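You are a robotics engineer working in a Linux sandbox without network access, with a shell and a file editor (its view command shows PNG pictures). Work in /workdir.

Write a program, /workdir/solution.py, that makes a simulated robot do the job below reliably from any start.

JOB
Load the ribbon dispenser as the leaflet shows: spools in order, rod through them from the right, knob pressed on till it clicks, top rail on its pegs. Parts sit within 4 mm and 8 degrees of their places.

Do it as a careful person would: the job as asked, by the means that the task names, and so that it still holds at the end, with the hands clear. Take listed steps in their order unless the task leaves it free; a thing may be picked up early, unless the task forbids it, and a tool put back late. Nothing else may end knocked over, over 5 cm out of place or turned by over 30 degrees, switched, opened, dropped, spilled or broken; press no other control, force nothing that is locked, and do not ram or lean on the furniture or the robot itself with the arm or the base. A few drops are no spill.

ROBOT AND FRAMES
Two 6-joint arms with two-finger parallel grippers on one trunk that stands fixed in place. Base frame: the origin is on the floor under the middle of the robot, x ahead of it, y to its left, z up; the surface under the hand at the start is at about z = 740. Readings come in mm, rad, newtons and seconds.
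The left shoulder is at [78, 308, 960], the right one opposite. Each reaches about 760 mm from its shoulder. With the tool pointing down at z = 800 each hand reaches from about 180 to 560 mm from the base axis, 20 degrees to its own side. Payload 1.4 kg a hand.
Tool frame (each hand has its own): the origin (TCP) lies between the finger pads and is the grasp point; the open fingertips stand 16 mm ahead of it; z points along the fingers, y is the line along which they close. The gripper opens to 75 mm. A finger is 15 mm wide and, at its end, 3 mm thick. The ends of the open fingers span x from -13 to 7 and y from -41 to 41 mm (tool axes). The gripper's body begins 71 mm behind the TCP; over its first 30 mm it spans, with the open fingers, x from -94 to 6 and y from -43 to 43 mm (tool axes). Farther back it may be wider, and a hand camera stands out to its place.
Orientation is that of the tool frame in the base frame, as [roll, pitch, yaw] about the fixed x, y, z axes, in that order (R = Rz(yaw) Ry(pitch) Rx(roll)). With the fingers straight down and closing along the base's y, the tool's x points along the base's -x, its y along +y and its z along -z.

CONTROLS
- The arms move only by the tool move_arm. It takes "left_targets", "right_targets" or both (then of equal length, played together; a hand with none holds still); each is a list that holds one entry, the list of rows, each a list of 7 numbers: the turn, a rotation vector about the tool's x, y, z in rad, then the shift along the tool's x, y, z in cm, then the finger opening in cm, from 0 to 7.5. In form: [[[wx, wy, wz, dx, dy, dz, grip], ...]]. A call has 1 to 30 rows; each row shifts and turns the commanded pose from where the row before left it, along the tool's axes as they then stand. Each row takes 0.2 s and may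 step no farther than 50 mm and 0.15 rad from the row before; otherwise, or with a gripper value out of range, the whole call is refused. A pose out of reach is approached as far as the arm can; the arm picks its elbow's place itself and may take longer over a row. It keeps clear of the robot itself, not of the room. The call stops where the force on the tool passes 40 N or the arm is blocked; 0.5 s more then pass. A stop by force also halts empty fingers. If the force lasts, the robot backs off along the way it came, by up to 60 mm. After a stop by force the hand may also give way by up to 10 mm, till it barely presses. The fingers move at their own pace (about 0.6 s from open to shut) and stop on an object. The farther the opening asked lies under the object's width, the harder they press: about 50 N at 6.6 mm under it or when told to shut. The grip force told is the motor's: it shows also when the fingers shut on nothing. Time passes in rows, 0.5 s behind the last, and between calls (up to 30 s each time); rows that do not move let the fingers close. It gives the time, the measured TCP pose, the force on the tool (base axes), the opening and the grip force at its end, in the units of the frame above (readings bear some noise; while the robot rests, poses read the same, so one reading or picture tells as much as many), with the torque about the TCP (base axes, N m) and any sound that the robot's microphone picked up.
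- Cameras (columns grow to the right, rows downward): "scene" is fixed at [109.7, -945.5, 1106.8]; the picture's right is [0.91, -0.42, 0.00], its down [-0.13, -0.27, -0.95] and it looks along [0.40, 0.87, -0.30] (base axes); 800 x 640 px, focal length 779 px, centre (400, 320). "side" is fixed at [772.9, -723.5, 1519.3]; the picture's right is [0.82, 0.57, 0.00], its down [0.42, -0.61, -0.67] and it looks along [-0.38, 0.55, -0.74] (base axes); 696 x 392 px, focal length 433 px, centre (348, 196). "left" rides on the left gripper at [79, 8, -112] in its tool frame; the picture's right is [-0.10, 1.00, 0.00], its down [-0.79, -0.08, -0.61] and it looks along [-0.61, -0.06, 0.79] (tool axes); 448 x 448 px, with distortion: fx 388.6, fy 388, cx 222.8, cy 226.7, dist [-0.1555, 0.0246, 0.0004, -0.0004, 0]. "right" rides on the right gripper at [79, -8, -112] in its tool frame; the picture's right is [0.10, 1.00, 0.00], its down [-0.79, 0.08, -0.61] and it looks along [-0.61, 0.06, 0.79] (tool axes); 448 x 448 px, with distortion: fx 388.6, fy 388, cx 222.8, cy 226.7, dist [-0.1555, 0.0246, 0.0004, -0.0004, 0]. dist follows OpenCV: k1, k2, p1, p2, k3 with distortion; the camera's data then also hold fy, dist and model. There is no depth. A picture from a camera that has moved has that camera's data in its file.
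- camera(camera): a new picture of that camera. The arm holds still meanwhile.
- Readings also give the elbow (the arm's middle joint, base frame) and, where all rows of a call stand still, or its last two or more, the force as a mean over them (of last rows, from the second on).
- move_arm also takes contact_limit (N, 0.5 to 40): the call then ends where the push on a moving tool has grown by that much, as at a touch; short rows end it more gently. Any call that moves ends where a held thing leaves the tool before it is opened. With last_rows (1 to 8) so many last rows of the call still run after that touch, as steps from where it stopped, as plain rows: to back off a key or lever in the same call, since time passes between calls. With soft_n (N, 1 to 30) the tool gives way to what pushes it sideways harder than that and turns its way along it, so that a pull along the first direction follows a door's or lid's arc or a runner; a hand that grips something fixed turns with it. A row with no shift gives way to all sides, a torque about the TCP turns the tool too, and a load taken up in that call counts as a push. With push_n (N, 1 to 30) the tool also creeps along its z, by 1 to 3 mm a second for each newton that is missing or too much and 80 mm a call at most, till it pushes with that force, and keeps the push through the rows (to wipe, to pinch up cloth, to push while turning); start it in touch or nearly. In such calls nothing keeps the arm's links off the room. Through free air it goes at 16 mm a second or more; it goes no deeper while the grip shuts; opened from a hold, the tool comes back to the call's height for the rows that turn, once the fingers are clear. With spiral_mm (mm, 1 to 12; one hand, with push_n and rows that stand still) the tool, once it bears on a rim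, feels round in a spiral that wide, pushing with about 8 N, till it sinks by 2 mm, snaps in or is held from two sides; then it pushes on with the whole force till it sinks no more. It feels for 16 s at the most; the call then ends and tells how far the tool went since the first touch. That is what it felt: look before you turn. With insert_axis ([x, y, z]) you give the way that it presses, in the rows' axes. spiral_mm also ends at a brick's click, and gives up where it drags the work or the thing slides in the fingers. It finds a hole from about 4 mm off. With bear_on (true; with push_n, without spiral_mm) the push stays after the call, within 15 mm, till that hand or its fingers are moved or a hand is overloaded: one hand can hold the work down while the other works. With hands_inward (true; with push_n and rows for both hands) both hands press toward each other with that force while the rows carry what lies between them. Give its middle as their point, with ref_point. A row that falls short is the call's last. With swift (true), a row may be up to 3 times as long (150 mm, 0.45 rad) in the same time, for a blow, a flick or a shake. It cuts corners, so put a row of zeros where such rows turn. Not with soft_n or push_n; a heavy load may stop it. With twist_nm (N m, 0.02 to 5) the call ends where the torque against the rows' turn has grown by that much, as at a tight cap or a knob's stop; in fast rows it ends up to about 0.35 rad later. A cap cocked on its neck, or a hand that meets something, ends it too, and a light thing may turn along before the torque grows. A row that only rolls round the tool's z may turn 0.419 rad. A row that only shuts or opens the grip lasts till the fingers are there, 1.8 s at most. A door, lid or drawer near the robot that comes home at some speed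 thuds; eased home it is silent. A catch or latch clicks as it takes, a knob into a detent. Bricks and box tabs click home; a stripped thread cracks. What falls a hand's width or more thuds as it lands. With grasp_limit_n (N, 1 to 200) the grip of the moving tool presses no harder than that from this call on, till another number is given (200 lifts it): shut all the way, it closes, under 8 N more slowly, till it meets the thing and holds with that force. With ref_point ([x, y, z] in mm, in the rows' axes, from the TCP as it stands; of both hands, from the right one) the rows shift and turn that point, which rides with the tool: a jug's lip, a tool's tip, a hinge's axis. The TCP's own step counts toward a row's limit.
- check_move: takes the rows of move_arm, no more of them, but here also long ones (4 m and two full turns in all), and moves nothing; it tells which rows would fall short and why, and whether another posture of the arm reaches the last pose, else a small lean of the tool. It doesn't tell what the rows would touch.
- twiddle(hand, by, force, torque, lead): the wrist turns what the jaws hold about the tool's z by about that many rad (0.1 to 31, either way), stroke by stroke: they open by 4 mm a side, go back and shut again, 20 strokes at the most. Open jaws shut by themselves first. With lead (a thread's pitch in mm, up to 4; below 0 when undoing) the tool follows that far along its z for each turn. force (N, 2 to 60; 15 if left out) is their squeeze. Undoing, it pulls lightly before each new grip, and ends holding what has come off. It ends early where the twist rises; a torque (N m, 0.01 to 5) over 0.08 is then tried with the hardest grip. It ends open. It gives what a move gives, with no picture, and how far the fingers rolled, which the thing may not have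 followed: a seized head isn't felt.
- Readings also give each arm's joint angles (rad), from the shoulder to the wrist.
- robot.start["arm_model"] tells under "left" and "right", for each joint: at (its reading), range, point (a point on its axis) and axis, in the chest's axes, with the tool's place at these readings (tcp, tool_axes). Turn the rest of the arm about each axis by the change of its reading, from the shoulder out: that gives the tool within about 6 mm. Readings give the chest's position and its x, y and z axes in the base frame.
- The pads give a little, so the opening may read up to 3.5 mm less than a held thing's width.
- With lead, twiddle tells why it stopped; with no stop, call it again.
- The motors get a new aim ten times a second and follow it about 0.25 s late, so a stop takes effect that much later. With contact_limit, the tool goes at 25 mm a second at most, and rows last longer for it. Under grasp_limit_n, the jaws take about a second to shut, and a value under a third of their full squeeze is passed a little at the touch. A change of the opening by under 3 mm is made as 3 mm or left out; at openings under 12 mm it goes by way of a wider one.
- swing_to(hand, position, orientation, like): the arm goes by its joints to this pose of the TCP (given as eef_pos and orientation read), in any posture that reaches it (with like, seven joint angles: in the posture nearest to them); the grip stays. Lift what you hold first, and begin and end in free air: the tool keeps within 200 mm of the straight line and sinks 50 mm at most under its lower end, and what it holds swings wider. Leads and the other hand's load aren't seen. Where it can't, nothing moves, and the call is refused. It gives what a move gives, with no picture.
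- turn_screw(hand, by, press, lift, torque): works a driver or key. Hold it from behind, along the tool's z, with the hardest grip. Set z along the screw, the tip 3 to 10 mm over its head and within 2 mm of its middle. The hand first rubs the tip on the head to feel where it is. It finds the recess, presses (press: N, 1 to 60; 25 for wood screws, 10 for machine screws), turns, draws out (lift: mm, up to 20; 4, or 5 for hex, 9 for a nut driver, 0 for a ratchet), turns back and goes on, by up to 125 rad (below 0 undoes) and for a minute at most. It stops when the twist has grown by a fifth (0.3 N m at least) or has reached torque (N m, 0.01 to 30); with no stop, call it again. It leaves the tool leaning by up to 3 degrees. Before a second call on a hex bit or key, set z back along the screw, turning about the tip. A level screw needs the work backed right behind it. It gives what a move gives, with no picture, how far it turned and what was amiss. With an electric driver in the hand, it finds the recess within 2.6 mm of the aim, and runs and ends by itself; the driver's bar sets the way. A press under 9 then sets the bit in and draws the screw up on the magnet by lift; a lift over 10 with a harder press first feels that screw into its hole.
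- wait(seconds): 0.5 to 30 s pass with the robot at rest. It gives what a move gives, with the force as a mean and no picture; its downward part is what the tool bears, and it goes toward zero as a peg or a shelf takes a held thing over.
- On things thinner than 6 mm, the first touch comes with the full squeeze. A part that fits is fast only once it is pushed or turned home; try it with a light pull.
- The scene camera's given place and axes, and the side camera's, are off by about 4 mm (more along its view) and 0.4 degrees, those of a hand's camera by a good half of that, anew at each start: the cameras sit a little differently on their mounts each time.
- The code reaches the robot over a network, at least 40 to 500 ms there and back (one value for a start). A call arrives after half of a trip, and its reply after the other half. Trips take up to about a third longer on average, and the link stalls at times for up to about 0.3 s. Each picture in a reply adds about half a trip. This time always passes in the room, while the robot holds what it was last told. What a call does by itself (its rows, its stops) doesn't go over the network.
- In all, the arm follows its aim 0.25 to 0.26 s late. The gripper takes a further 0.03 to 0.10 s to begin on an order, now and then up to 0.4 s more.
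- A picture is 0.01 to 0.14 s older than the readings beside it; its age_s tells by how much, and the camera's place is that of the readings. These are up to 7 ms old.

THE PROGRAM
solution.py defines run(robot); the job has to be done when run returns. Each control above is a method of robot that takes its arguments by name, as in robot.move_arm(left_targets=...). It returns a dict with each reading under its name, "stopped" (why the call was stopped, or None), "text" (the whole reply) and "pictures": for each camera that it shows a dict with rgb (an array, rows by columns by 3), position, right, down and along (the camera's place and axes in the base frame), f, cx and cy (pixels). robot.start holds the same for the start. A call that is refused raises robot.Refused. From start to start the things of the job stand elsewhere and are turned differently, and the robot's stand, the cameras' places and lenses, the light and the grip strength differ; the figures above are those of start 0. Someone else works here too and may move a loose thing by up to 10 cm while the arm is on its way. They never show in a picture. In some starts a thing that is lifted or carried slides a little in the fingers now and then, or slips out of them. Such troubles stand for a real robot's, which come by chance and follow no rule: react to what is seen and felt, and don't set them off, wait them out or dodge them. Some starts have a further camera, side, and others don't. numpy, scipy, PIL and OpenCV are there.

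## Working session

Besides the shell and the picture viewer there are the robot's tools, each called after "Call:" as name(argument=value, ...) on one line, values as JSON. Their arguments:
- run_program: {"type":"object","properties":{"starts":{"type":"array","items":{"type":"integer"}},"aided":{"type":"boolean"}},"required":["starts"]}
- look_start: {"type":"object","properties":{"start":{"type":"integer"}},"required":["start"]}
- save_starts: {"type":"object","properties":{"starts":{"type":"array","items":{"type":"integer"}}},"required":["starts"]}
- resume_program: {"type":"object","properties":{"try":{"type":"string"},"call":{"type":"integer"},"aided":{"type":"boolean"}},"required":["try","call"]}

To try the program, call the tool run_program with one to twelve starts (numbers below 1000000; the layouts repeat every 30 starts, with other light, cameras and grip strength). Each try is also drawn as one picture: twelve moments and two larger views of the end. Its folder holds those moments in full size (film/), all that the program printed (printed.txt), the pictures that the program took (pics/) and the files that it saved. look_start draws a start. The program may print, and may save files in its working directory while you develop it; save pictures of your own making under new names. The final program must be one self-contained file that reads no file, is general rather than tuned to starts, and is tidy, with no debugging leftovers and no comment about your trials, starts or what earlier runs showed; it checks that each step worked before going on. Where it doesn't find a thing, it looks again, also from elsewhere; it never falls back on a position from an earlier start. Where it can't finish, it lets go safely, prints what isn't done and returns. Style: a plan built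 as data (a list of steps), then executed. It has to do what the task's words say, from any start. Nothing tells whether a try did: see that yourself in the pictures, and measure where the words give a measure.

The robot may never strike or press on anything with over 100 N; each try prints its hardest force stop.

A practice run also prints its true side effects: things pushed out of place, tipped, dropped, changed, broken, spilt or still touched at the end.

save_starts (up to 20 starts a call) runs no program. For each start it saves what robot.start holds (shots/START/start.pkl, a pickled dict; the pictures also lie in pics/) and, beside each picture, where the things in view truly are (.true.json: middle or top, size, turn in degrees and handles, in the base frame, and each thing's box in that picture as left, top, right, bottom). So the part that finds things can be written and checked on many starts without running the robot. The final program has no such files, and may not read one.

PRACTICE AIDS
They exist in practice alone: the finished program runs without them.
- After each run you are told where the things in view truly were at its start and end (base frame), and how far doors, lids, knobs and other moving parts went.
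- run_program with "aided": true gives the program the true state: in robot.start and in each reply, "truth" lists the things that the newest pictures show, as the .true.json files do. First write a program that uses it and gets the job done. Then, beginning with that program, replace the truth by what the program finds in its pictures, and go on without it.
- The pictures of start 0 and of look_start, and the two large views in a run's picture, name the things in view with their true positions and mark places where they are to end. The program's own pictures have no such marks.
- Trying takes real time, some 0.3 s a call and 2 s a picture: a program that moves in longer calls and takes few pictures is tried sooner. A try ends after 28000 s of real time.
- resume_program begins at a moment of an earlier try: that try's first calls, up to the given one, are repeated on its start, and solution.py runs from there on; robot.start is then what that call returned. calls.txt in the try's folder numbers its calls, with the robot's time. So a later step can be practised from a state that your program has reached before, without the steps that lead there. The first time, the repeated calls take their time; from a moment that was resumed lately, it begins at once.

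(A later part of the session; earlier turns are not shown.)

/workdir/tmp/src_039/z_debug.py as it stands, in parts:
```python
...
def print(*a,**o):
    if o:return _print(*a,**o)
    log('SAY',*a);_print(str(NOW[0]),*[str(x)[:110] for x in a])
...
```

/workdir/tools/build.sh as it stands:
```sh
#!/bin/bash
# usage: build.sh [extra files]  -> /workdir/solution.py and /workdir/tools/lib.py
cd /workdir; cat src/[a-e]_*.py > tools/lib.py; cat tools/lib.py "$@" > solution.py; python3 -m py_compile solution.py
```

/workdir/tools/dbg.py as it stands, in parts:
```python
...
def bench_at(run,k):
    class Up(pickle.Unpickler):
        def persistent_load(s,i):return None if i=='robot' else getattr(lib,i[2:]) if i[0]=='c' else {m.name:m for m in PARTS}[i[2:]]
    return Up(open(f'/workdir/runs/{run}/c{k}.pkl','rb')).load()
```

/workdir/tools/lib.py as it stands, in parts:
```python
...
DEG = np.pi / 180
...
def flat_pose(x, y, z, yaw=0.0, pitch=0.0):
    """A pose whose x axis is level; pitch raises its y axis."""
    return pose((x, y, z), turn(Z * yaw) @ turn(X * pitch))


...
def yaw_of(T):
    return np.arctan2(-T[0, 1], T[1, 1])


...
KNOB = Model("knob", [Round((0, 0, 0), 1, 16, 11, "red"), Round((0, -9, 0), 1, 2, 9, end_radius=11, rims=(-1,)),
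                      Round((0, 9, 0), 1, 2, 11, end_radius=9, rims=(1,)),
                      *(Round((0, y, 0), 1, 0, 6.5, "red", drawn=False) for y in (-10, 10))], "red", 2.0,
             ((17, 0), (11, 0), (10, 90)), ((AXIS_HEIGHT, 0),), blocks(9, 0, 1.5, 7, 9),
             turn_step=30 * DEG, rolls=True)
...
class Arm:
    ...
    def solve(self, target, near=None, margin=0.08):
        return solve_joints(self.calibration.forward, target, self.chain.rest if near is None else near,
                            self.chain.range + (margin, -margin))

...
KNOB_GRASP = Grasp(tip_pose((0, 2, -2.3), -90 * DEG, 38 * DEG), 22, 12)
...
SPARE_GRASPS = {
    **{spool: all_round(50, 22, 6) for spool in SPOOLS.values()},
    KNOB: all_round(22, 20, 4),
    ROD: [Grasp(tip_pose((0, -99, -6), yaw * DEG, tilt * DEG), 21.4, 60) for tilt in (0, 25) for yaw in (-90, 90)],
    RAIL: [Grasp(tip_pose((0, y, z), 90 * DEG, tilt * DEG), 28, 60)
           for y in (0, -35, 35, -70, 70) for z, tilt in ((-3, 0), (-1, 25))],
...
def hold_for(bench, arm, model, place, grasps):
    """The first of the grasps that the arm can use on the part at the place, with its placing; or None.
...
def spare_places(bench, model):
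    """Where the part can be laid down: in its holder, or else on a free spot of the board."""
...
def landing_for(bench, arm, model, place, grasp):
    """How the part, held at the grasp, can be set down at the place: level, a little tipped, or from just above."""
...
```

```bash
cd /workdir && tools/build.sh && cd tools && cat > /tmp/l8.py <<'E'
from dbg import *
run='040_start5014'
b=bench_at(run,12);b.right.held=None
T=flat_pose(-94.9,198.8,17,np.pi);b.places[KNOB]=T;worker=b.left;model=KNOB;grasps=[KNOB_GRASP]
picks=[(arm,k,g) for arm in(b.left,b.right) for k,g in enumerate(SPARE_GRASPS[KNOB]) if hold_for(b,arm,KNOB,T,[g])]
print([(a.name,k) for a,k,g in picks])
c=0
for place in spare_places(b,KNOB):
    if not hold_for(b,worker,model,place,grasps):continue
    for a,k,g in picks:
        h=landing_for(b,a,KNOB,place,g)
        if h is not None:
            p=T@hold_for(b,a,KNOB,T,[g]).hand
            print(place[:3,3],round(yaw_of(place)/DEG),a.name,k,'pick q',(a.solve(p)/DEG).round(),'put q',(a.solve(h)/DEG).round());c+=1
    if c>3:break
E
PYTHONPATH=.:$PYTHONPATH python3 /tmp/l8.py; cd ..; grep -n "lay_ready\|put_down\|grip \(left\|right\) knob" runs/040_start5014/log.txt | sed -n 4,14p; awk '$1>=406 && $1<=425' runs/040_start5014/moves.txt | cut -c1-120
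```

```text
[('left', 0), ('left', 1), ('left', 3), ('left', 4), ('left', 5), ('left', 9), ('left', 11), ('right', 0), ('right', 2), ('right', 8), ('right', 10), ('right', 11)]
[-94.98 199.96  16.93] 0 left 0 pick q [ 22.  32. 118.  50.  88. 112.] put q [ 39.  28. 122.  36.  94. -50.]
[-94.98 199.96  16.93] 0 left 1 pick q [ 40.  28. 122.  36.  93. -50.] put q [ 21.  31. 118.  50.  88. 112.]
[-94.98 199.96  16.93] 0 left 3 pick q [ 27.  19. 136.  19.  71. -60.] put q [ 27.  33. 113.  56.  97. 113.]
[-94.98 199.96  16.93] 0 left 4 pick q [ 10.  25. 142.  15.  69. 102.] put q [ 48.  45. 102.  58. 110. -38.]
[-94.98 199.96  16.93] 0 left 5 pick q [ 48.  45. 101.  58. 110. -38.] put q [ 10.  25. 142.  15.  69. 102.]
[-94.98 199.96  16.93] 0 right 10 pick q [  67.   58.   64.   58.   89. -113.] put q [61. 65. 50. 61. 96. 60.]
[-94.98 199.96  16.93] 0 right 11 pick q [61. 64. 51. 61. 96. 60.] put q [  68.   44.   94.   25.   91. -111.]
312:396/1118  > put_down left
315:403/1142  > lay_ready left knob
318:407/1160  > grip left knob
321:412/1176  > put_down left
322:417/1197  > lay_ready left knob
325:421/1213  > grip left knob
328:426/1230  > put_down left
329:431/1250  > lay_ready left knob
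332:435/1267  > grip left knob
335:440/1284  > put_down left
352:473/1350  > lay_ready left knob
408 left 29 [ 0.7 -0.4  0.3  0.  -0.  -0. ] F [-0.6  0.1  0.9]
409 left 19 [-0.  -0.5  0.6  0.  -0.   0. ] F [ 1.1 -0.4  0.1]
414 left 45 [-1.8  0.3 -0.4 -0.2  0.3  0.2] F [-0.9  0.7 -1.4]
415 left 23 [ 0.4 -1.   0.1 -0.3  0.   0.2] F [-1.3  1.3  0.3]
417 left 8 [ 0.9 -0.9  0.7 -0.4 -0.3  0.1] F [ 1.7 -0.8  0.1]
419 left 45 [-1.  -0.3 -0.7 -0.1  0.2  0.2] F [ 1.9 -0.7 -0.5]
422 left 29 [ 0.4 -0.1 -0.7  0.  -0.1  0.1] F [ 0.9 -0.5 -0.1]
423 left 19 [-0.3 -0.3 -0.3  0.1  0.1  0.1] F [-1.5  0.8  0.6]
```

```bash
cd /workdir; ls; wc -l src/*; cat src/d_job.py
```

```text
__pycache__
pics
runs
shots
solution.py
src
start0
tmp
tools
   211 src/a_geometry.py
   589 src/b_vision.py
   383 src/c_arm.py
   885 src/d_job.py
    71 src/e_plan.py
    41 src/exp_base.py
   102 src/z_debug.py
  2282 total


# -------------------------------------------------------------------------------------------- the bench

ORDER = ("red", "black", "pink", "green", "white", "blue")
SPOOLS = {colour: spool_model(colour) for colour in (*ORDER, "yellow")}
LOAD = [SPOOLS[colour] for colour in ORDER]
PARTS = (DISPENSER, ROD, RAIL, *SPOOLS.values(), KNOB)

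# Where the parts belong in the dispenser: how far to the left of its middle, and how high.
SEATS = {**{spool: ((2.5 - slot) * SLOT_PITCH, AXIS_HEIGHT) for slot, spool in enumerate(LOAD)},
         ROD: (ROD_MIDDLE, AXIS_HEIGHT), KNOB: (ROD_MIDDLE + KNOB_ON_ROD, AXIS_HEIGHT), RAIL: (0, RAIL_HEIGHT)}

# For each slot: the side (1 is left) to which the spool's foot is tipped, how far from that side it comes down
# above the end plates and below their tops, by how many degrees it is tipped, and how far above its seat it is let go.
SPOOL_ENTRIES = ((1, 7, 7, 5, 1), *[(1, 4, 4, 6, 1)] * 4, (-1, 7, 1.2, 3, 4))

# Rounds of looks over the board: the spot for the left hand (the right one mirrors it) and the ways to look.
LOOKOUTS = (((-70, 320, (90, 0, -90)), (70, 300, (0,)), (50, 190, (90, 45)), (0, 45, (90,))),
            ((-100, 210, (45, 0)), (0, 340, (0, 45)), (100, 110, (45, 0)), (-90, 90, (90, 45))))

# Looks of the left hand at the table beside and behind the board, where a part that fell may have rolled to.
TABLE_LOOKOUTS = ((-50, 480, (90,)), (-50, 560, (90,)), (170, 540, (90, 45)), (250, 330, (0, 45)))


class Bench:
    """The two arms, the fixed camera and where the parts were last seen."""

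    def __init__(self, robot):
        self.robot, self.arms = robot, []
        self.places, self.homes, self.fitted = {}, {}, set()

    def scene(self):
        view = View(self.robot.camera(camera="scene")["pictures"]["scene"])
        view.T = self.scene_pose
        view.mask_balls(np.vstack([arm.links() for arm in self.arms]), 55)
        view.balance()
        return view

    def others(self, *models):
        """All parts but these, as (shapes, pose) pairs."""
        places = {**self.places, **{arm.held: arm.T @ arm.in_hand for arm in self.arms if arm.held}}
        return [(other.shapes, T) for other, T in places.items() if other not in models]

    def obstacles(self, *models):
        """All parts but these, and the holders that they were laid out in."""
        return self.others(*models) + [(model.holder, flat_pose(*T[:2, 3], 0, yaw_of(T)))
                                       for model, T in self.homes.items()]

    def riders(self):
        """The parts that the dispenser carries."""
        local = {model: apply(inverse(self.places[DISPENSER]), T[:3, 3]) for model, T in self.places.items()}
        return [model for model, (x, y, z) in local.items() if abs(x) < 35 and abs(y) < 210 and z > 32]

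    def set_place(self, model, T):
        if model is DISPENSER and model in self.places:
            for part in self.riders():
                self.places[part] = T @ inverse(self.places[model]) @ self.places[part]
        self.places[model] = T

    def note(self, model, fit):
        """Keeps a sure fit as the part's place, the way round that it was; tells whether it was sure."""
        if fit.sure:
            axis = fit.T[:3, 1]
            if model.turn_span == np.pi and axis @ self.places.get(model, np.eye(4))[:3, 1] < 0:
                axis = -axis
            yaw, pitch = np.arctan2(-axis[0], axis[1]), pitch_of(axis)
            if abs(pitch) > 80 * DEG:
                yaw, pitch = 0, np.sign(pitch) * np.pi / 2
            self.set_place(model, flat_pose(*fit.T[:3, 3], yaw, pitch if abs(pitch) > DEG else 0))
        return fit.sure

    def measure(self, model, views, place=None):
        """Fits the part near the place, by default its last one; where it can rest there, as resting."""
        T = self.places[model] if place is None else place
        out_of_holder = bool(model.holder) and distance(T, self.homes.get(model, T)) > 10
        rests = np.add((*model.rests[out_of_holder:], *model.perches[:1]), (ground(T[:2, 3]), 0))
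        height, slope = min(rests, key=lambda rest: abs(rest[0] - T[2, 3]) + abs(rest[1] - 90 * abs(T[2, 1])))
        pitch = np.copysign(np.pi / 2, T[2, 1]) if slope == 90 else slope * DEG
        if abs(T[2, 3] - height) < 4.5 and abs(pitch_of(T[:3, 1]) - pitch) < 4 * DEG:
            fit = measure(model, views, flat_pose(*T[:2, 3], height, yaw_of(T), pitch), LEVEL, self.others(model))
        else:
            fit = measure(model, views, T, ASKEW, self.others(model))
        taken = [seat(self, *SEATS[spool]) for spool in LOAD if spool in self.fitted - {model}]
        fit.merit *= not (model in LOAD and any(distance(fit.T, other) < 19 for other in taken))
        return replace(fit, as_expected=place is None and distance(T, fit.T, 50) < 3)

    def seek(self, model, views, middle=(0, 0), half=BOARD_HALF + 30):
        """Looks for the part at its last place, within half of middle and on the dispenser; tells if it is found.

        Beyond the board much else can look like a part, so a find there needs more proof.
        """
        last = self.measure(model, views) if model in self.places else Fit(np.eye(4), 0.0, 0)
        if last.sure and last.support > 0.62:
            return self.note(model, last)
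        rests = [(height + ground(middle), pitch) for height, pitch in model.rests]
        fits = [find(model, views, rests, np.array(middle), half, self.others(model))]
        if DISPENSER in self.places and model in self.homes:
            fits.append(find(model, views, model.perches, self.places[DISPENSER][:2, 3], (70, 220), self.others(model)))
        fits = [self.measure(model, views, fit.T) for fit in fits
                if fit.sure and (fit.support > 0.68 or not ground(fit.T[:2, 3]))]
        return self.note(model, max([last, *fits], key=lambda fit: fit.merit * fit.support * (1 + 0.3 * (fit is last))))

    def follow(self, model, views):
        """Measures the part at or near its last place; gives how far it lies from there."""
        before = self.places[model]
        if not self.seek(model, views, before[:2, 3], (110, 110)):
            raise Trouble(f"the {model.name} isn't where it was seen")
        return distance(before, self.places[model], 50)

    def survey(self):
        """Looks over the whole board with both hands and the fixed camera for all loose parts."""
        views, missing = [], [model for model in PARTS if model not in self.fitted]
        for lookouts in LOOKOUTS:
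            for x, y, yaws in lookouts:
                go_near({arm: sight(arm, (x, y * arm.side, 0), 300, -arm.side * np.array(yaws)) for arm in self.arms})
                views += [arm.look() for arm in self.arms]
            for index, arm in enumerate(self.arms):
                arm.count_cells(views[index::2])
            fixed = self.scene()
            missing = [model for model in missing if not self.seek(model, [*views, fixed])]
            self.homes = {**self.places, **self.homes}
            if not missing:
                return
        for model in missing:
            if model is not SPOOLS["yellow"]:
                self.seek_on_table(model)

    def seek_on_table(self, model):
        views = []
        for x, y, yaws in TABLE_LOOKOUTS:
            with suppress(Trouble):
                go_near({self.left: sight(self.left, (x, y, 0), 400, yaws)})
                views.append(self.left.look())
        if not self.seek(model, views, (60, 460), (270, 230)):
            raise Trouble(f"can't find the {model.name}")
        self.homes.setdefault(model, self.places[model])

    def park(self, *arms):
        """Takes the hands up and aside; on the left, where the wall is, no farther than the board reaches."""
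        left_end = apply(self.board, BOARD_HALF[1] * Y)[1]
        spots = {arm: inverse(self.board) @ hand_pose((290, min(420 * arm.side, left_end), 930), 0) for arm in arms}
        go_near({arm: T for arm, T in spots.items() if distance(arm.T, T) > 30})

    def other(self, arm):
        return self.right if arm is self.left else self.left


# --------------------------------------------------------------------------------- taking and letting go

@dataclass
class Grasp:
    """The hand's pose in a part's frame, the part's width there and the force that it takes.

    placing turns the part's frame into one that is the same to the part, but handier.
    """
    T: np.ndarray
    width: float
    force: float
    placing: np.ndarray = field(default_factory=pose)

    @property
    def opening(self):
        return min(self.width + 28 + 2 * abs(inverse(self.T)[1, 3]), OPEN)

    @property
    def hand(self):
        return self.placing @ self.T


def rolled(degrees):
    """A turn of a round part about its axis that leans the hand on it toward the robot."""
    return pose(R=turn(-Y * degrees * DEG))


def all_round(diameter, length, depth):
    """Grasps on a round part: across it at all slants, reaching so deep past its middle, and on its two ends."""
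    across = [Grasp(hand_pose((0, 0, 0), yaw * DEG, tilt * DEG) @ pose((-0.4, 0, depth - 16)), diameter, 18)
              for tilt in (0, 25, -25, -45, 50) for yaw in (-90, 90)]
    return across + [Grasp(tip_pose((0, 0, -depth), yaw * DEG), length, 18) for yaw in (0, 180)]


SPOOL_GRASPS = [Grasp(tip_pose((0, y, z), -90 * DEG, tilt * DEG), 50, 30)
                for y, z, tilt in ((3, -12, 0), *[(-1.5, -12, 26)] * 4, (1, -6, 32))]
ROD_GRASP = Grasp(tip_pose((0, -100.5, -8), -90 * DEG), 21.4, 60)
KNOB_GRASP = Grasp(tip_pose((0, 2, -2.3), -90 * DEG, 38 * DEG), 22, 12)
RAIL_GRASPS = [Grasp(tip_pose((0, 0, z), 90 * DEG), 28, 40) for z in (-7.5, -3)]
DISPENSER_GRASPS = [Grasp(flat_pose(0, 0, 0, yaw * DEG) @ tip_pose((-2, 0, z), 0, tilt * DEG), width, 30)
                    for yaw, z, width in ((0, 22, 57), (180, 22, 57), (90, 19, 60), (-90, 19, 60))
                    for tilt in (0, 15, 30)]
SPARE_GRASPS = {
    **{spool: all_round(50, 22, 6) for spool in SPOOLS.values()},
    KNOB: all_round(22, 20, 4),
    ROD: [Grasp(tip_pose((0, -99, -6), yaw * DEG, tilt * DEG), 21.4, 60) for tilt in (0, 25) for yaw in (-90, 90)],
    RAIL: [Grasp(tip_pose((0, y, z), 90 * DEG, tilt * DEG), 28, 60)
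           for y in (0, -35, 35, -70, 70) for z, tilt in ((-3, 0), (-1, 25))],
}
# A rail that lies close to the robot's stand is swept toward a hand that leans away from there.
SPARE_GRASPS[RAIL] += [Grasp(pose(k * 19 * X) @ rolled(-k * lean) @ tip_pose((0, 0, z), 90 * DEG), 28, 60)
                       for lean, z in ((4, -7), (7, -5), (10, -3), (0, -3), (4, -0.5)) for k in (1, -1)]


def placings(model, T):
    """The turns that are the same to the part at T, beginning with those that leave the hand upright.

    Beyond the board the hand may have to lean far over, to reach out or to keep off the wall.
    """
    steep = (-30, 39, -39, 48, -48) if ground(T[:2, 3]) else ()
    rolls = range(0, 360, 20) if abs(T[2, 1]) > 0.9 else (0, 8, 15, 18, -8, 22, -15, 30, *steep)
    for roll in rolls if model.rolls else (0,):
        for flip in (0, np.pi) if model.two_way else (0,):
            yield rolled(roll) @ pose(R=turn(Z * flip))


def is_free(hand, opening, obstacles):
    """Whether a hand can come down to this pose clear of the board, the obstacles and the wall.

    It keeps high over what stands behind the board and to its right, unless the part has rolled past that.
    """
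    points, spot = apply(hand, hand_points(opening)), hand[:2, 3]
    beyond = ((points[:, :2] * (1, -1) > BOARD_HALF + 45) & (spot * (1, -1) < BOARD_HALF + 45)).any(1)
    return (hand[2, 2] < -0.6 and points[:, 1].max() < max(WALL, spot[1] + 25)
            and (points[:, 2] > np.where(beyond, 75, ground(points) + 0.2)).all()
            and not hidden(points, hand[:3, 3] + 5000 * Z, obstacles).any())


def hold_for(bench, arm, model, place, grasps):
    """The first of the grasps that the arm can use on the part at the place, with its placing; or None.

    A stretched arm is a poor guide to its hand, so a placing that leaves the elbow bent comes first.
    """
    obstacles = bench.obstacles(model)
    for grasp in grasps:
        free = [(placing, hand) for placing in placings(model, place)
                if is_free(hand := place @ placing @ grasp.T, grasp.opening, obstacles)]
        for bend in (EASY_BEND, 0.4, 0):
            for placing, hand in free:
                if arm.reaches(hand, shifted(hand, 40 * Z), bend=bend):
                    return replace(grasp, placing=placing)
    return None


def hole_shows(view, face):
    """Whether the end of the knob that lies at the origin of the pose face has a dark hole in its middle."""
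    ring = KNOB.shapes[0].ring(spread(0, 2 * np.pi, 0.4))
    middle, rim = (np.median(view.pick(view.rgb[..., 0], view.project(apply(face, radius * ring))[0]))
                   for radius in (1.5, 7))
    return middle < 0.7 * rim


def orient_knob(bench, view):
    """Turns the knob's place round where the picture shows that its hole is at the other end."""
    T = bench.places[KNOB]
    facing = unit(apply(inverse(T), view.eye))[1]
    if abs(facing) > 0.3 and hole_shows(view, T @ pose(np.sign(facing) * 10 * Y)) != (facing < 0):
        bench.places[KNOB] = flat_pose(*T[:3, 3], yaw_of(T) + np.pi * (abs(T[2, 1]) < 1), -pitch_of(T[:3, 1]))


def in_sight_of(bench, model):
    """What to measure for the part's place: the dispenser, once the part sits in it."""
    return DISPENSER if model in bench.fitted else model


def look_closely(bench, arm, model, grasps):
    """Hovers over the part till its place is confirmed; gives the first grasp that can be used there, or None.

    The grasp is given for the part as it lies, rolled or turned round as needed.
    """
    for _ in range(4):
        before = bench.places[model]
        if not (grasp := hold_for(bench, arm, model, before, grasps)):
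            return None
        hand = before @ grasp.hand
        arm.go(arm.above(hand @ pose(-40 * Z), hand[2, 3] + 65))
        bench.follow(in_sight_of(bench, model), [view := arm.look()])
        if model is KNOB:
            orient_knob(bench, view)
        if distance(before, bench.places[model], 50) < 6 and abs(gap(before, bench.places[model])[2]) < 2.5:
            return grasp
    raise Trouble(f"the {model.name} doesn't stay in one place")


def grip(bench, arm, model, grasp):
    """From above the part, goes down and grips it."""
    arm.grip, seen = grasp.opening, in_sight_of(bench, model)
    arm.ease(shifted(bench.places[model] @ grasp.hand, 10 * Z), step=7)
    for _ in range(3):
        arm.settle(bench.places[model] @ grasp.hand)
        if arm.sees_its_tips() and (fit := bench.measure(seen, [arm.look()])).points >= 35:
< truncated lines 309-544 >
...   D = bench.places[DISPENSER]
            if not bench.riders() and label_shows(view, D) != (apply(inverse(D), view.eye)[0] < 0):
                bench.set_place(DISPENSER, D @ flat_pose(0, 0, 0, np.pi))
            return view
    raise Trouble("the dispenser doesn't stay in one place")


def carry_plan(bench, D, goal):
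    """A hand, a grasp, and the dispenser's way to the goal or as far round toward it as the wrist turns."""
    clutter, plans = cKDTree(points_on(bench.obstacles(DISPENSER, *bench.riders()))[:, :2]), []
    middles = sorted(np.mgrid[-60:61:20, -40:61:20].reshape(2, -1).T,
                     key=lambda spot: norm(spot - goal[:2, 3]) - 8 * min(clutter.query(spot)[0], 130))
    for arm in (bench.right, bench.left):
        grasps = [grasp for grasp in DISPENSER_GRASPS if hold_for(bench, arm, DISPENSER, D, [grasp])]
        for grasp, middle, sense in ((g, m, s) for g in grasps for m in middles[:2] for s in (1, -1)):
            whole, way = sense * (sense * (yaw_of(goal) - yaw_of(D)) % (2 * np.pi)), [D]
            for yaw in yaw_of(D) + np.linspace(0, whole, int(abs(whole) / 0.25) + 2):
                if not arm.reaches(flat_pose(*middle, 16, yaw) @ grasp.T):
                    break
                way.append(flat_pose(*middle, 0, yaw))
            else:
                way += [goal] * arm.reaches(goal @ grasp.T, goal @ pose(60 * Z) @ grasp.T)
            cost = 10 * abs(gap(way[-1], goal)[5]) + (way[-1] is not goal) + 0.01 * len(way)
            plans.append((cost + 15 * (grasp.width > 58) + 0.1 * grasp.T[2, 2], arm, grasp, way))
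        if plans:
            return min(plans, key=lambda plan: plan[0])[1:]
    raise Trouble("the dispenser is out of reach")


def set_up_dispenser(bench):
    """Turns and moves the dispenser till its front faces the robot at a place where both hands can work."""
    for _ in range(5):
        look_at_dispenser(bench)
        D = bench.places[DISPENSER]
        if workable(bench, D) or distance(D, goal := work_place(bench), 100) < 5:
            return bench.park(bench.right)
        arm, grasp, way = carry_plan(bench, D, goal)
        bench.park(bench.other(arm))
        if look_closely(bench, arm, DISPENSER, [grasp]) and distance(D, bench.places[DISPENSER], 50) < 15:
            grip(bench, arm, DISPENSER, grasp)
            arm.move(shifted(arm.T, 18 * Z), step=8)
            arm.move(*(shifted(T, 18 * Z) @ grasp.T for T in way[1:]), step=30)
            arm.move(way[-1] @ grasp.T, step=4)
            let_go(bench, arm)
    raise Trouble("the dispenser doesn't get to face the robot")


# ---------------------------------------------------------------------------------------- the loading

# Sideways and upward shifts, in mm, for further tries at a hole.
NUDGES = ((0, 0), (0, 1.5), (1.5, 0), (0, -1.5), (-1.5, 0))

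# The way of a tipped spool's foot into its slot: how far beside its seat, and how far above.
SPOOL_DIP = ((1.8, 16.5), (1.8, 11.5), (-2.2, 10), (-1, 6))


def seat(bench, y, z=AXIS_HEIGHT):
    return bench.places[DISPENSER] @ pose((0, y, z))


def in_dispenser(bench, arm, y=0.0):
    """Where the point of the held part that lies so far along its axis is, in the dispenser's frame."""
    return apply(inverse(bench.places[DISPENSER]) @ arm.T @ arm.in_hand, y * Y)


def track_dispenser(bench, views, within=12):
    """Measures the dispenser anew, where the views hold enough of it."""
    if bench.measure(DISPENSER, views).points >= 50 and (moved := bench.follow(DISPENSER, views)) > within:
        raise Trouble(f"the dispenser has moved by {moved:.0f} mm")


def is_seated(bench, model, within=3.0):
    """Whether the part was last seen at its seat, to that many mm and to 5 degrees."""
    T, place = bench.places[model], seat(bench, *SEATS[model])
    straight = abs(T[:3, 1] @ place[:3, 1]) if model.two_way else T[:3, 1] @ place[:3, 1]
    return distance(T, place) < within and straight > np.cos(5 * DEG)


def sits(bench, model, views, within):
    """Whether the views show the part at its seat; by that it counts as fitted or not."""
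    place = seat(bench, *SEATS[model])
    freedom = ASKEW if model is RAIL else SEATED
    fit = measure(model, views, place, freedom, bench.others(model), axes=place[:3, :3])
    bench.fitted.discard(model)
    if bench.note(model, fit) and is_seated(bench, model, within):
        bench.fitted.add(model)
    return model in bench.fitted


def confirm(bench, model, views, within=3.3):
    if not sits(bench, model, views, within):
        raise Trouble(f"the {model.name} doesn't sit in its place")


def ribbon_shows(view, spool, place):
    """Whether the view has the spool's colour all over where its ribbon would be at the place."""
    points, normals = (np.vstack(part) for part in zip(*replace(spool.shapes[0], length=15).surface(2.5)))
    points, normals = apply(place, points), normals @ place[:3, :3].T
    uv, ok = view.project(points)
    ok &= (unit(view.eye - points) * normals).sum(1) > 0.3
    return ok.sum() > 60 and view.pick(view.likeness(spool.colour), uv[ok]).mean() > 0.65


def look_into_slots(bench, spools):
    """Looks from the front, where all slots show well, which of the spools sit in theirs."""
    view = look_at_dispenser(bench)
    for spool in spools:
        place = seat(bench, *SEATS[spool])
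        if not sits(bench, spool, [view], 4.5) and ribbon_shows(view, spool, place):
            bench.places[spool] = place
            bench.fitted.add(spool)


def clear_up_spools(bench):
    """Looks at the spools that may or may not sit in their slots."""
    doubtful = [spool for spool in LOAD
                if spool not in bench.fitted and distance(bench.places[spool], seat(bench, *SEATS[spool])) < 12]
    if doubtful:
        look_into_slots(bench, doubtful)


def load_spool(bench, slot):
    """Lowers the spool tipped, so that one flange dips into the slot first and leads it in along the divider."""
    arm, spool = bench.left, LOAD[slot]
    _, wide, close, _, drop = SPOOL_ENTRIES[slot]

    def hand(*place):
        return bench.places[DISPENSER] @ over_slot(slot, *place) @ lean @ inverse(arm.in_hand)

    def rise():
        return in_dispenser(bench, arm)[2] - AXIS_HEIGHT

    clear_up_spools(bench)
    if spool in bench.fitted:
        return
    bench.park(bench.right)
    take(bench, arm, spool, [SPOOL_GRASPS[slot]])
    for lean in map(rolled, (0, 8, -8, 15)):
        range_of_hand = [bench.places[DISPENSER] @ T @ lean @ inverse(arm.in_hand) for T in slot_range(slot)]
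        if arm.reaches(*range_of_hand, bend=EASY_BEND):
            break
    arm.go(hand(-wide, 65))
    arm.way_out = arm.T
    for nudge in (0, 1.5, -1.5):
        check_hold(bench, arm, [view := arm.look()])
        track_dispenser(bench, [view])
        if not is_free(hand(0, drop + 2), arm.opening + 8, bench.others(spool)):
            raise Trouble(f"the {spool.name} has swung round in the fingers")
        arm.settle(hand(-wide, 63))
        arm.ease(hand(-wide, 54), hand(-close, 52), hand(-close, 30), step=5)
        if rise() < 38:
            arm.settle(hand(-1.5, 20, True))
            arm.ease(*(hand(aside + nudge, height, True) for aside, height in SPOOL_DIP), step=1.2)
        if rise() < 10:
            break
        arm.ease(hand(-close, max(rise(), 22)), hand(-close, 65), hand(-wide, 65), step=6)
    else:
        raise Trouble(f"the {spool.name} doesn't go down into its slot")
    arm.ease(hand(0, drop), step=4)
    let_go(bench, arm, np.array([0, -2 if slot == 0 else 0, 45]))
    track_dispenser(bench, [view := arm.look()])
    sits(bench, spool, [view], 4.5)
    clear_up_spools(bench)
    if spool not in bench.fitted:
        raise Trouble(f"the {spool.name} doesn't sit in its place")


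def check_spools(bench):
    """Sees to it that all spools sit in their slots before the rod locks them in."""
    for slot in range(len(LOAD)):
        load_spool(bench, slot)
    look_into_slots(bench, LOAD)
    if amiss := [spool.name for spool in LOAD if spool not in bench.fitted]:
        raise Trouble("not in place: " + ", ".join(amiss))


def watch(bench, y, reach, yaws):
    """Brings the left hand to where its camera sees the dispenser's axis at y."""
    go_near({bench.left: sight(bench.left, seat(bench, y)[:3, 3], reach, yaws)})


def watch_left_end(bench):
    watch(bench, 95, 230, (-45, -60, -30, -90))


def prepare_knob(bench):
    """Sees to it that the left hand can take the knob while the right one is busy with the rod."""
    if not hold_for(bench, bench.left, KNOB, bench.places[KNOB], [KNOB_GRASP]):
        get_ready_to_grip(bench, bench.left, KNOB, [KNOB_GRASP])


def insert_rod(bench):
    """Pushes the rod home while the left hand's camera watches; the right hand keeps hold of its head."""
    arm, watcher = bench.right, bench.left
    hand = partial(rod_hand, bench, arm)

    def tip():
        return in_dispenser(bench, arm, ROD_TIP)

    bench.park(watcher)
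    take(bench, arm, ROD, [ROD_GRASP])
    if ROD not in bench.fitted:
        arm.go(arm.above(hand(ROD_OUTSIDE), 110))
        watch(bench, -110, 270, (-30, -45, -15, -60))
        track_dispenser(bench, [watcher.look()])
        arm.move(hand(ROD_OUTSIDE), step=15)
        for _ in range(3):
            arm.settle(hand(ROD_OUTSIDE))
            before, views = tip(), [arm.look(), watcher.look(), bench.scene()]
            check_hold(bench, arm, views)
            track_dispenser(bench, views[:2])
            if norm(tip() - before) < 10:
                break
        arm.settle(hand(ROD_OUTSIDE + 19))
    arm.way_out = hand(ROD_OUTSIDE)
    watch_left_end(bench)
    for depth in [y for y in (-70, -20, 30, 68, 92) if y > tip()[1]] + [ROD_TIP + ROD_MIDDLE]:
        for nudge in NUDGES:
            arm.ease(hand(depth, *nudge), step=4)
            if tip()[1] < depth - 3:
                arm.ease(hand(depth + 9, *nudge), hand(depth, *nudge), step=2)
            track_dispenser(bench, [watcher.look()], 60)
            if tip()[1] > depth - 4:
                break
            arm.ease(hand(tip()[1] - 12), step=4)
            if depth < 50:
                check_hold(bench, arm, [arm.look(), watcher.look(), bench.scene()])
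        else:
            raise Trouble("the rod doesn't go through")
    if not still_held(arm):
        raise Trouble("the rod has left the fingers")
    bench.places[ROD] = seat(bench, *SEATS[ROD])
    bench.fitted.add(ROD)


def squeeze_together(bench):
    """Presses the hands toward each other along the rod, ever harder, till a click is heard; tells if it was."""
    knob, last = seat(bench, *SEATS[KNOB]), 0
    bench.left.sounds = []
    for force in (6, 12, 18, 23, 27, 31, 0):
        clicked = any(word in sound for sound in bench.left.sounds for word in ("snap", "click"))
        force *= not clicked
        play({arm: arm.strained(knob[:3, 3], -arm.side * last * knob[:3, 1], -arm.side * force * knob[:3, 1],
                                3 * DEG * (arm is bench.left and force > 10)) for arm in bench.arms})
        if not force:
            return clicked
        last = force


def press_knob(bench):
    """The left hand presses the knob on the rod's tip while the right hand backs the rod's head."""
    arm, holder = bench.left, bench.right

    def hand(face, across=0.0, up=0.0):
        return seat(bench, face + 10) @ pose((across, 0, up)) @ inverse(arm.in_hand)

    if KNOB in bench.fitted:
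        return
    if holder.held is not ROD:
        prepare_knob(bench)
        insert_rod(bench)
    take(bench, arm, KNOB, [KNOB_GRASP])
    arm.move(shifted(arm.T, 20 * Z), step=8)
    arm.set_grip(0, grasp_limit_n=60)
    arm.go(hand(135, up=40), 85 if in_dispenser(bench, arm)[1] > 120 else SAFE_HEIGHT)
    check_hold(bench, arm, [view := arm.look()])
    track_dispenser(bench, [view])
    arm.way_out = hand(125)
    arm.move(hand(125), step=10)
    for nudge in NUDGES:
        arm.settle(hand(115))
        check_hold(bench, arm, [view := arm.look()])
        track_dispenser(bench, [view])
        arm.settle(hand(112, *nudge))
        arm.ease(hand(95, *nudge), step=2)
        if over_tip := in_dispenser(bench, holder, ROD_TIP)[1] - in_dispenser(bench, arm, -10)[1] > 6:
            break
    if not (over_tip and squeeze_together(bench)):
        bench.fitted.discard(ROD)
        raise Trouble("the knob doesn't click onto the rod")
    bench.fitted.add(KNOB)
    let_go(bench, arm, np.array([0, 20, 45]))
    let_go(bench, holder, np.array([0, -30, 55]))


def fit_rail(bench):
    arm = bench.right

    def hand(height, along=0.0, across=0.0):
        return seat(bench, along, height) @ pose(across * X) @ inverse(arm.in_hand)

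    def ends():
        return np.array([in_dispenser(bench, arm, y) for y in (-PEG_PLACE, PEG_PLACE)])

    def look():
        views = [arm.look(), bench.scene()]
        check_hold(bench, arm, views)
        track_dispenser(bench, views[:1])

    if is_seated(bench, RAIL, 2):
        return bench.fitted.add(RAIL)
    bench.park(bench.left)
    take(bench, arm, RAIL, RAIL_GRASPS)
    arm.go(hand(108))
    look()
    for nudge in NUDGES:
        arm.settle(hand(97))
        look()
        arm.settle(hand(94, *nudge), within=0.7)
        arm.ease(hand(84, *nudge), step=1.0)
        look()
        if ends()[:, 2].max() < 88.5:
            break
    else:
        raise Trouble("the rail stays on top of a peg")
    arm.ease(hand(RAIL_HEIGHT - 2), step=1.0)
    let_go(bench, arm)
    track_dispenser(bench, [view := arm.look()])
    confirm(bench, RAIL, [view, bench.scene()], 2.5)


def centre_rod(bench):
    """Pressing the knob on leaves the rod at the right end of its play; the shut fingers nudge it to its place."""
    arm, further = bench.right, 0.0

    def hand(middle):
        return seat(bench, middle) @ tip_pose((0, -ROD_TIP - 5.9, -5), -90 * DEG)

    def shortfall():
        track_dispenser(bench, [view := bench.left.look()])
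        confirm(bench, KNOB, [view], 6)
        return -apply(inverse(seat(bench, *SEATS[KNOB])), bench.places[KNOB][:3, 3])[1]

    watch_left_end(bench)
    if shortfall() < 0.9:
        return
    arm.grip = 6.0
    arm.go(hand(-20), 95)
    arm.settle(hand(-12))
    arm.look()
    for _ in range(4):
        arm.ease(hand(ROD_MIDDLE + further), step=1.0)
        if (short := shortfall()) < 0.9:
            arm.move(hand(-20), arm.above(hand(-30), 100), step=12)
            arm.grip = OPEN
            return
        further += min(short, 2.5)
    raise Trouble("the rod doesn't slide to its place")


def inspect(bench):
    """Looks at the loaded dispenser from both ends, and takes the hands away."""
    views = []
    for arm in bench.arms:
        bench.park(bench.other(arm))
        go_near({arm: sight(arm, seat(bench, 70 * arm.side)[:3, 3], 260, -arm.side * np.array([45, 60, 30, 90]))})
        views.append(arm.look())
    bench.park(*bench.arms)
    track_dispenser(bench, views, 200)
    for model in (KNOB, RAIL):
        confirm(bench, model, views)
```

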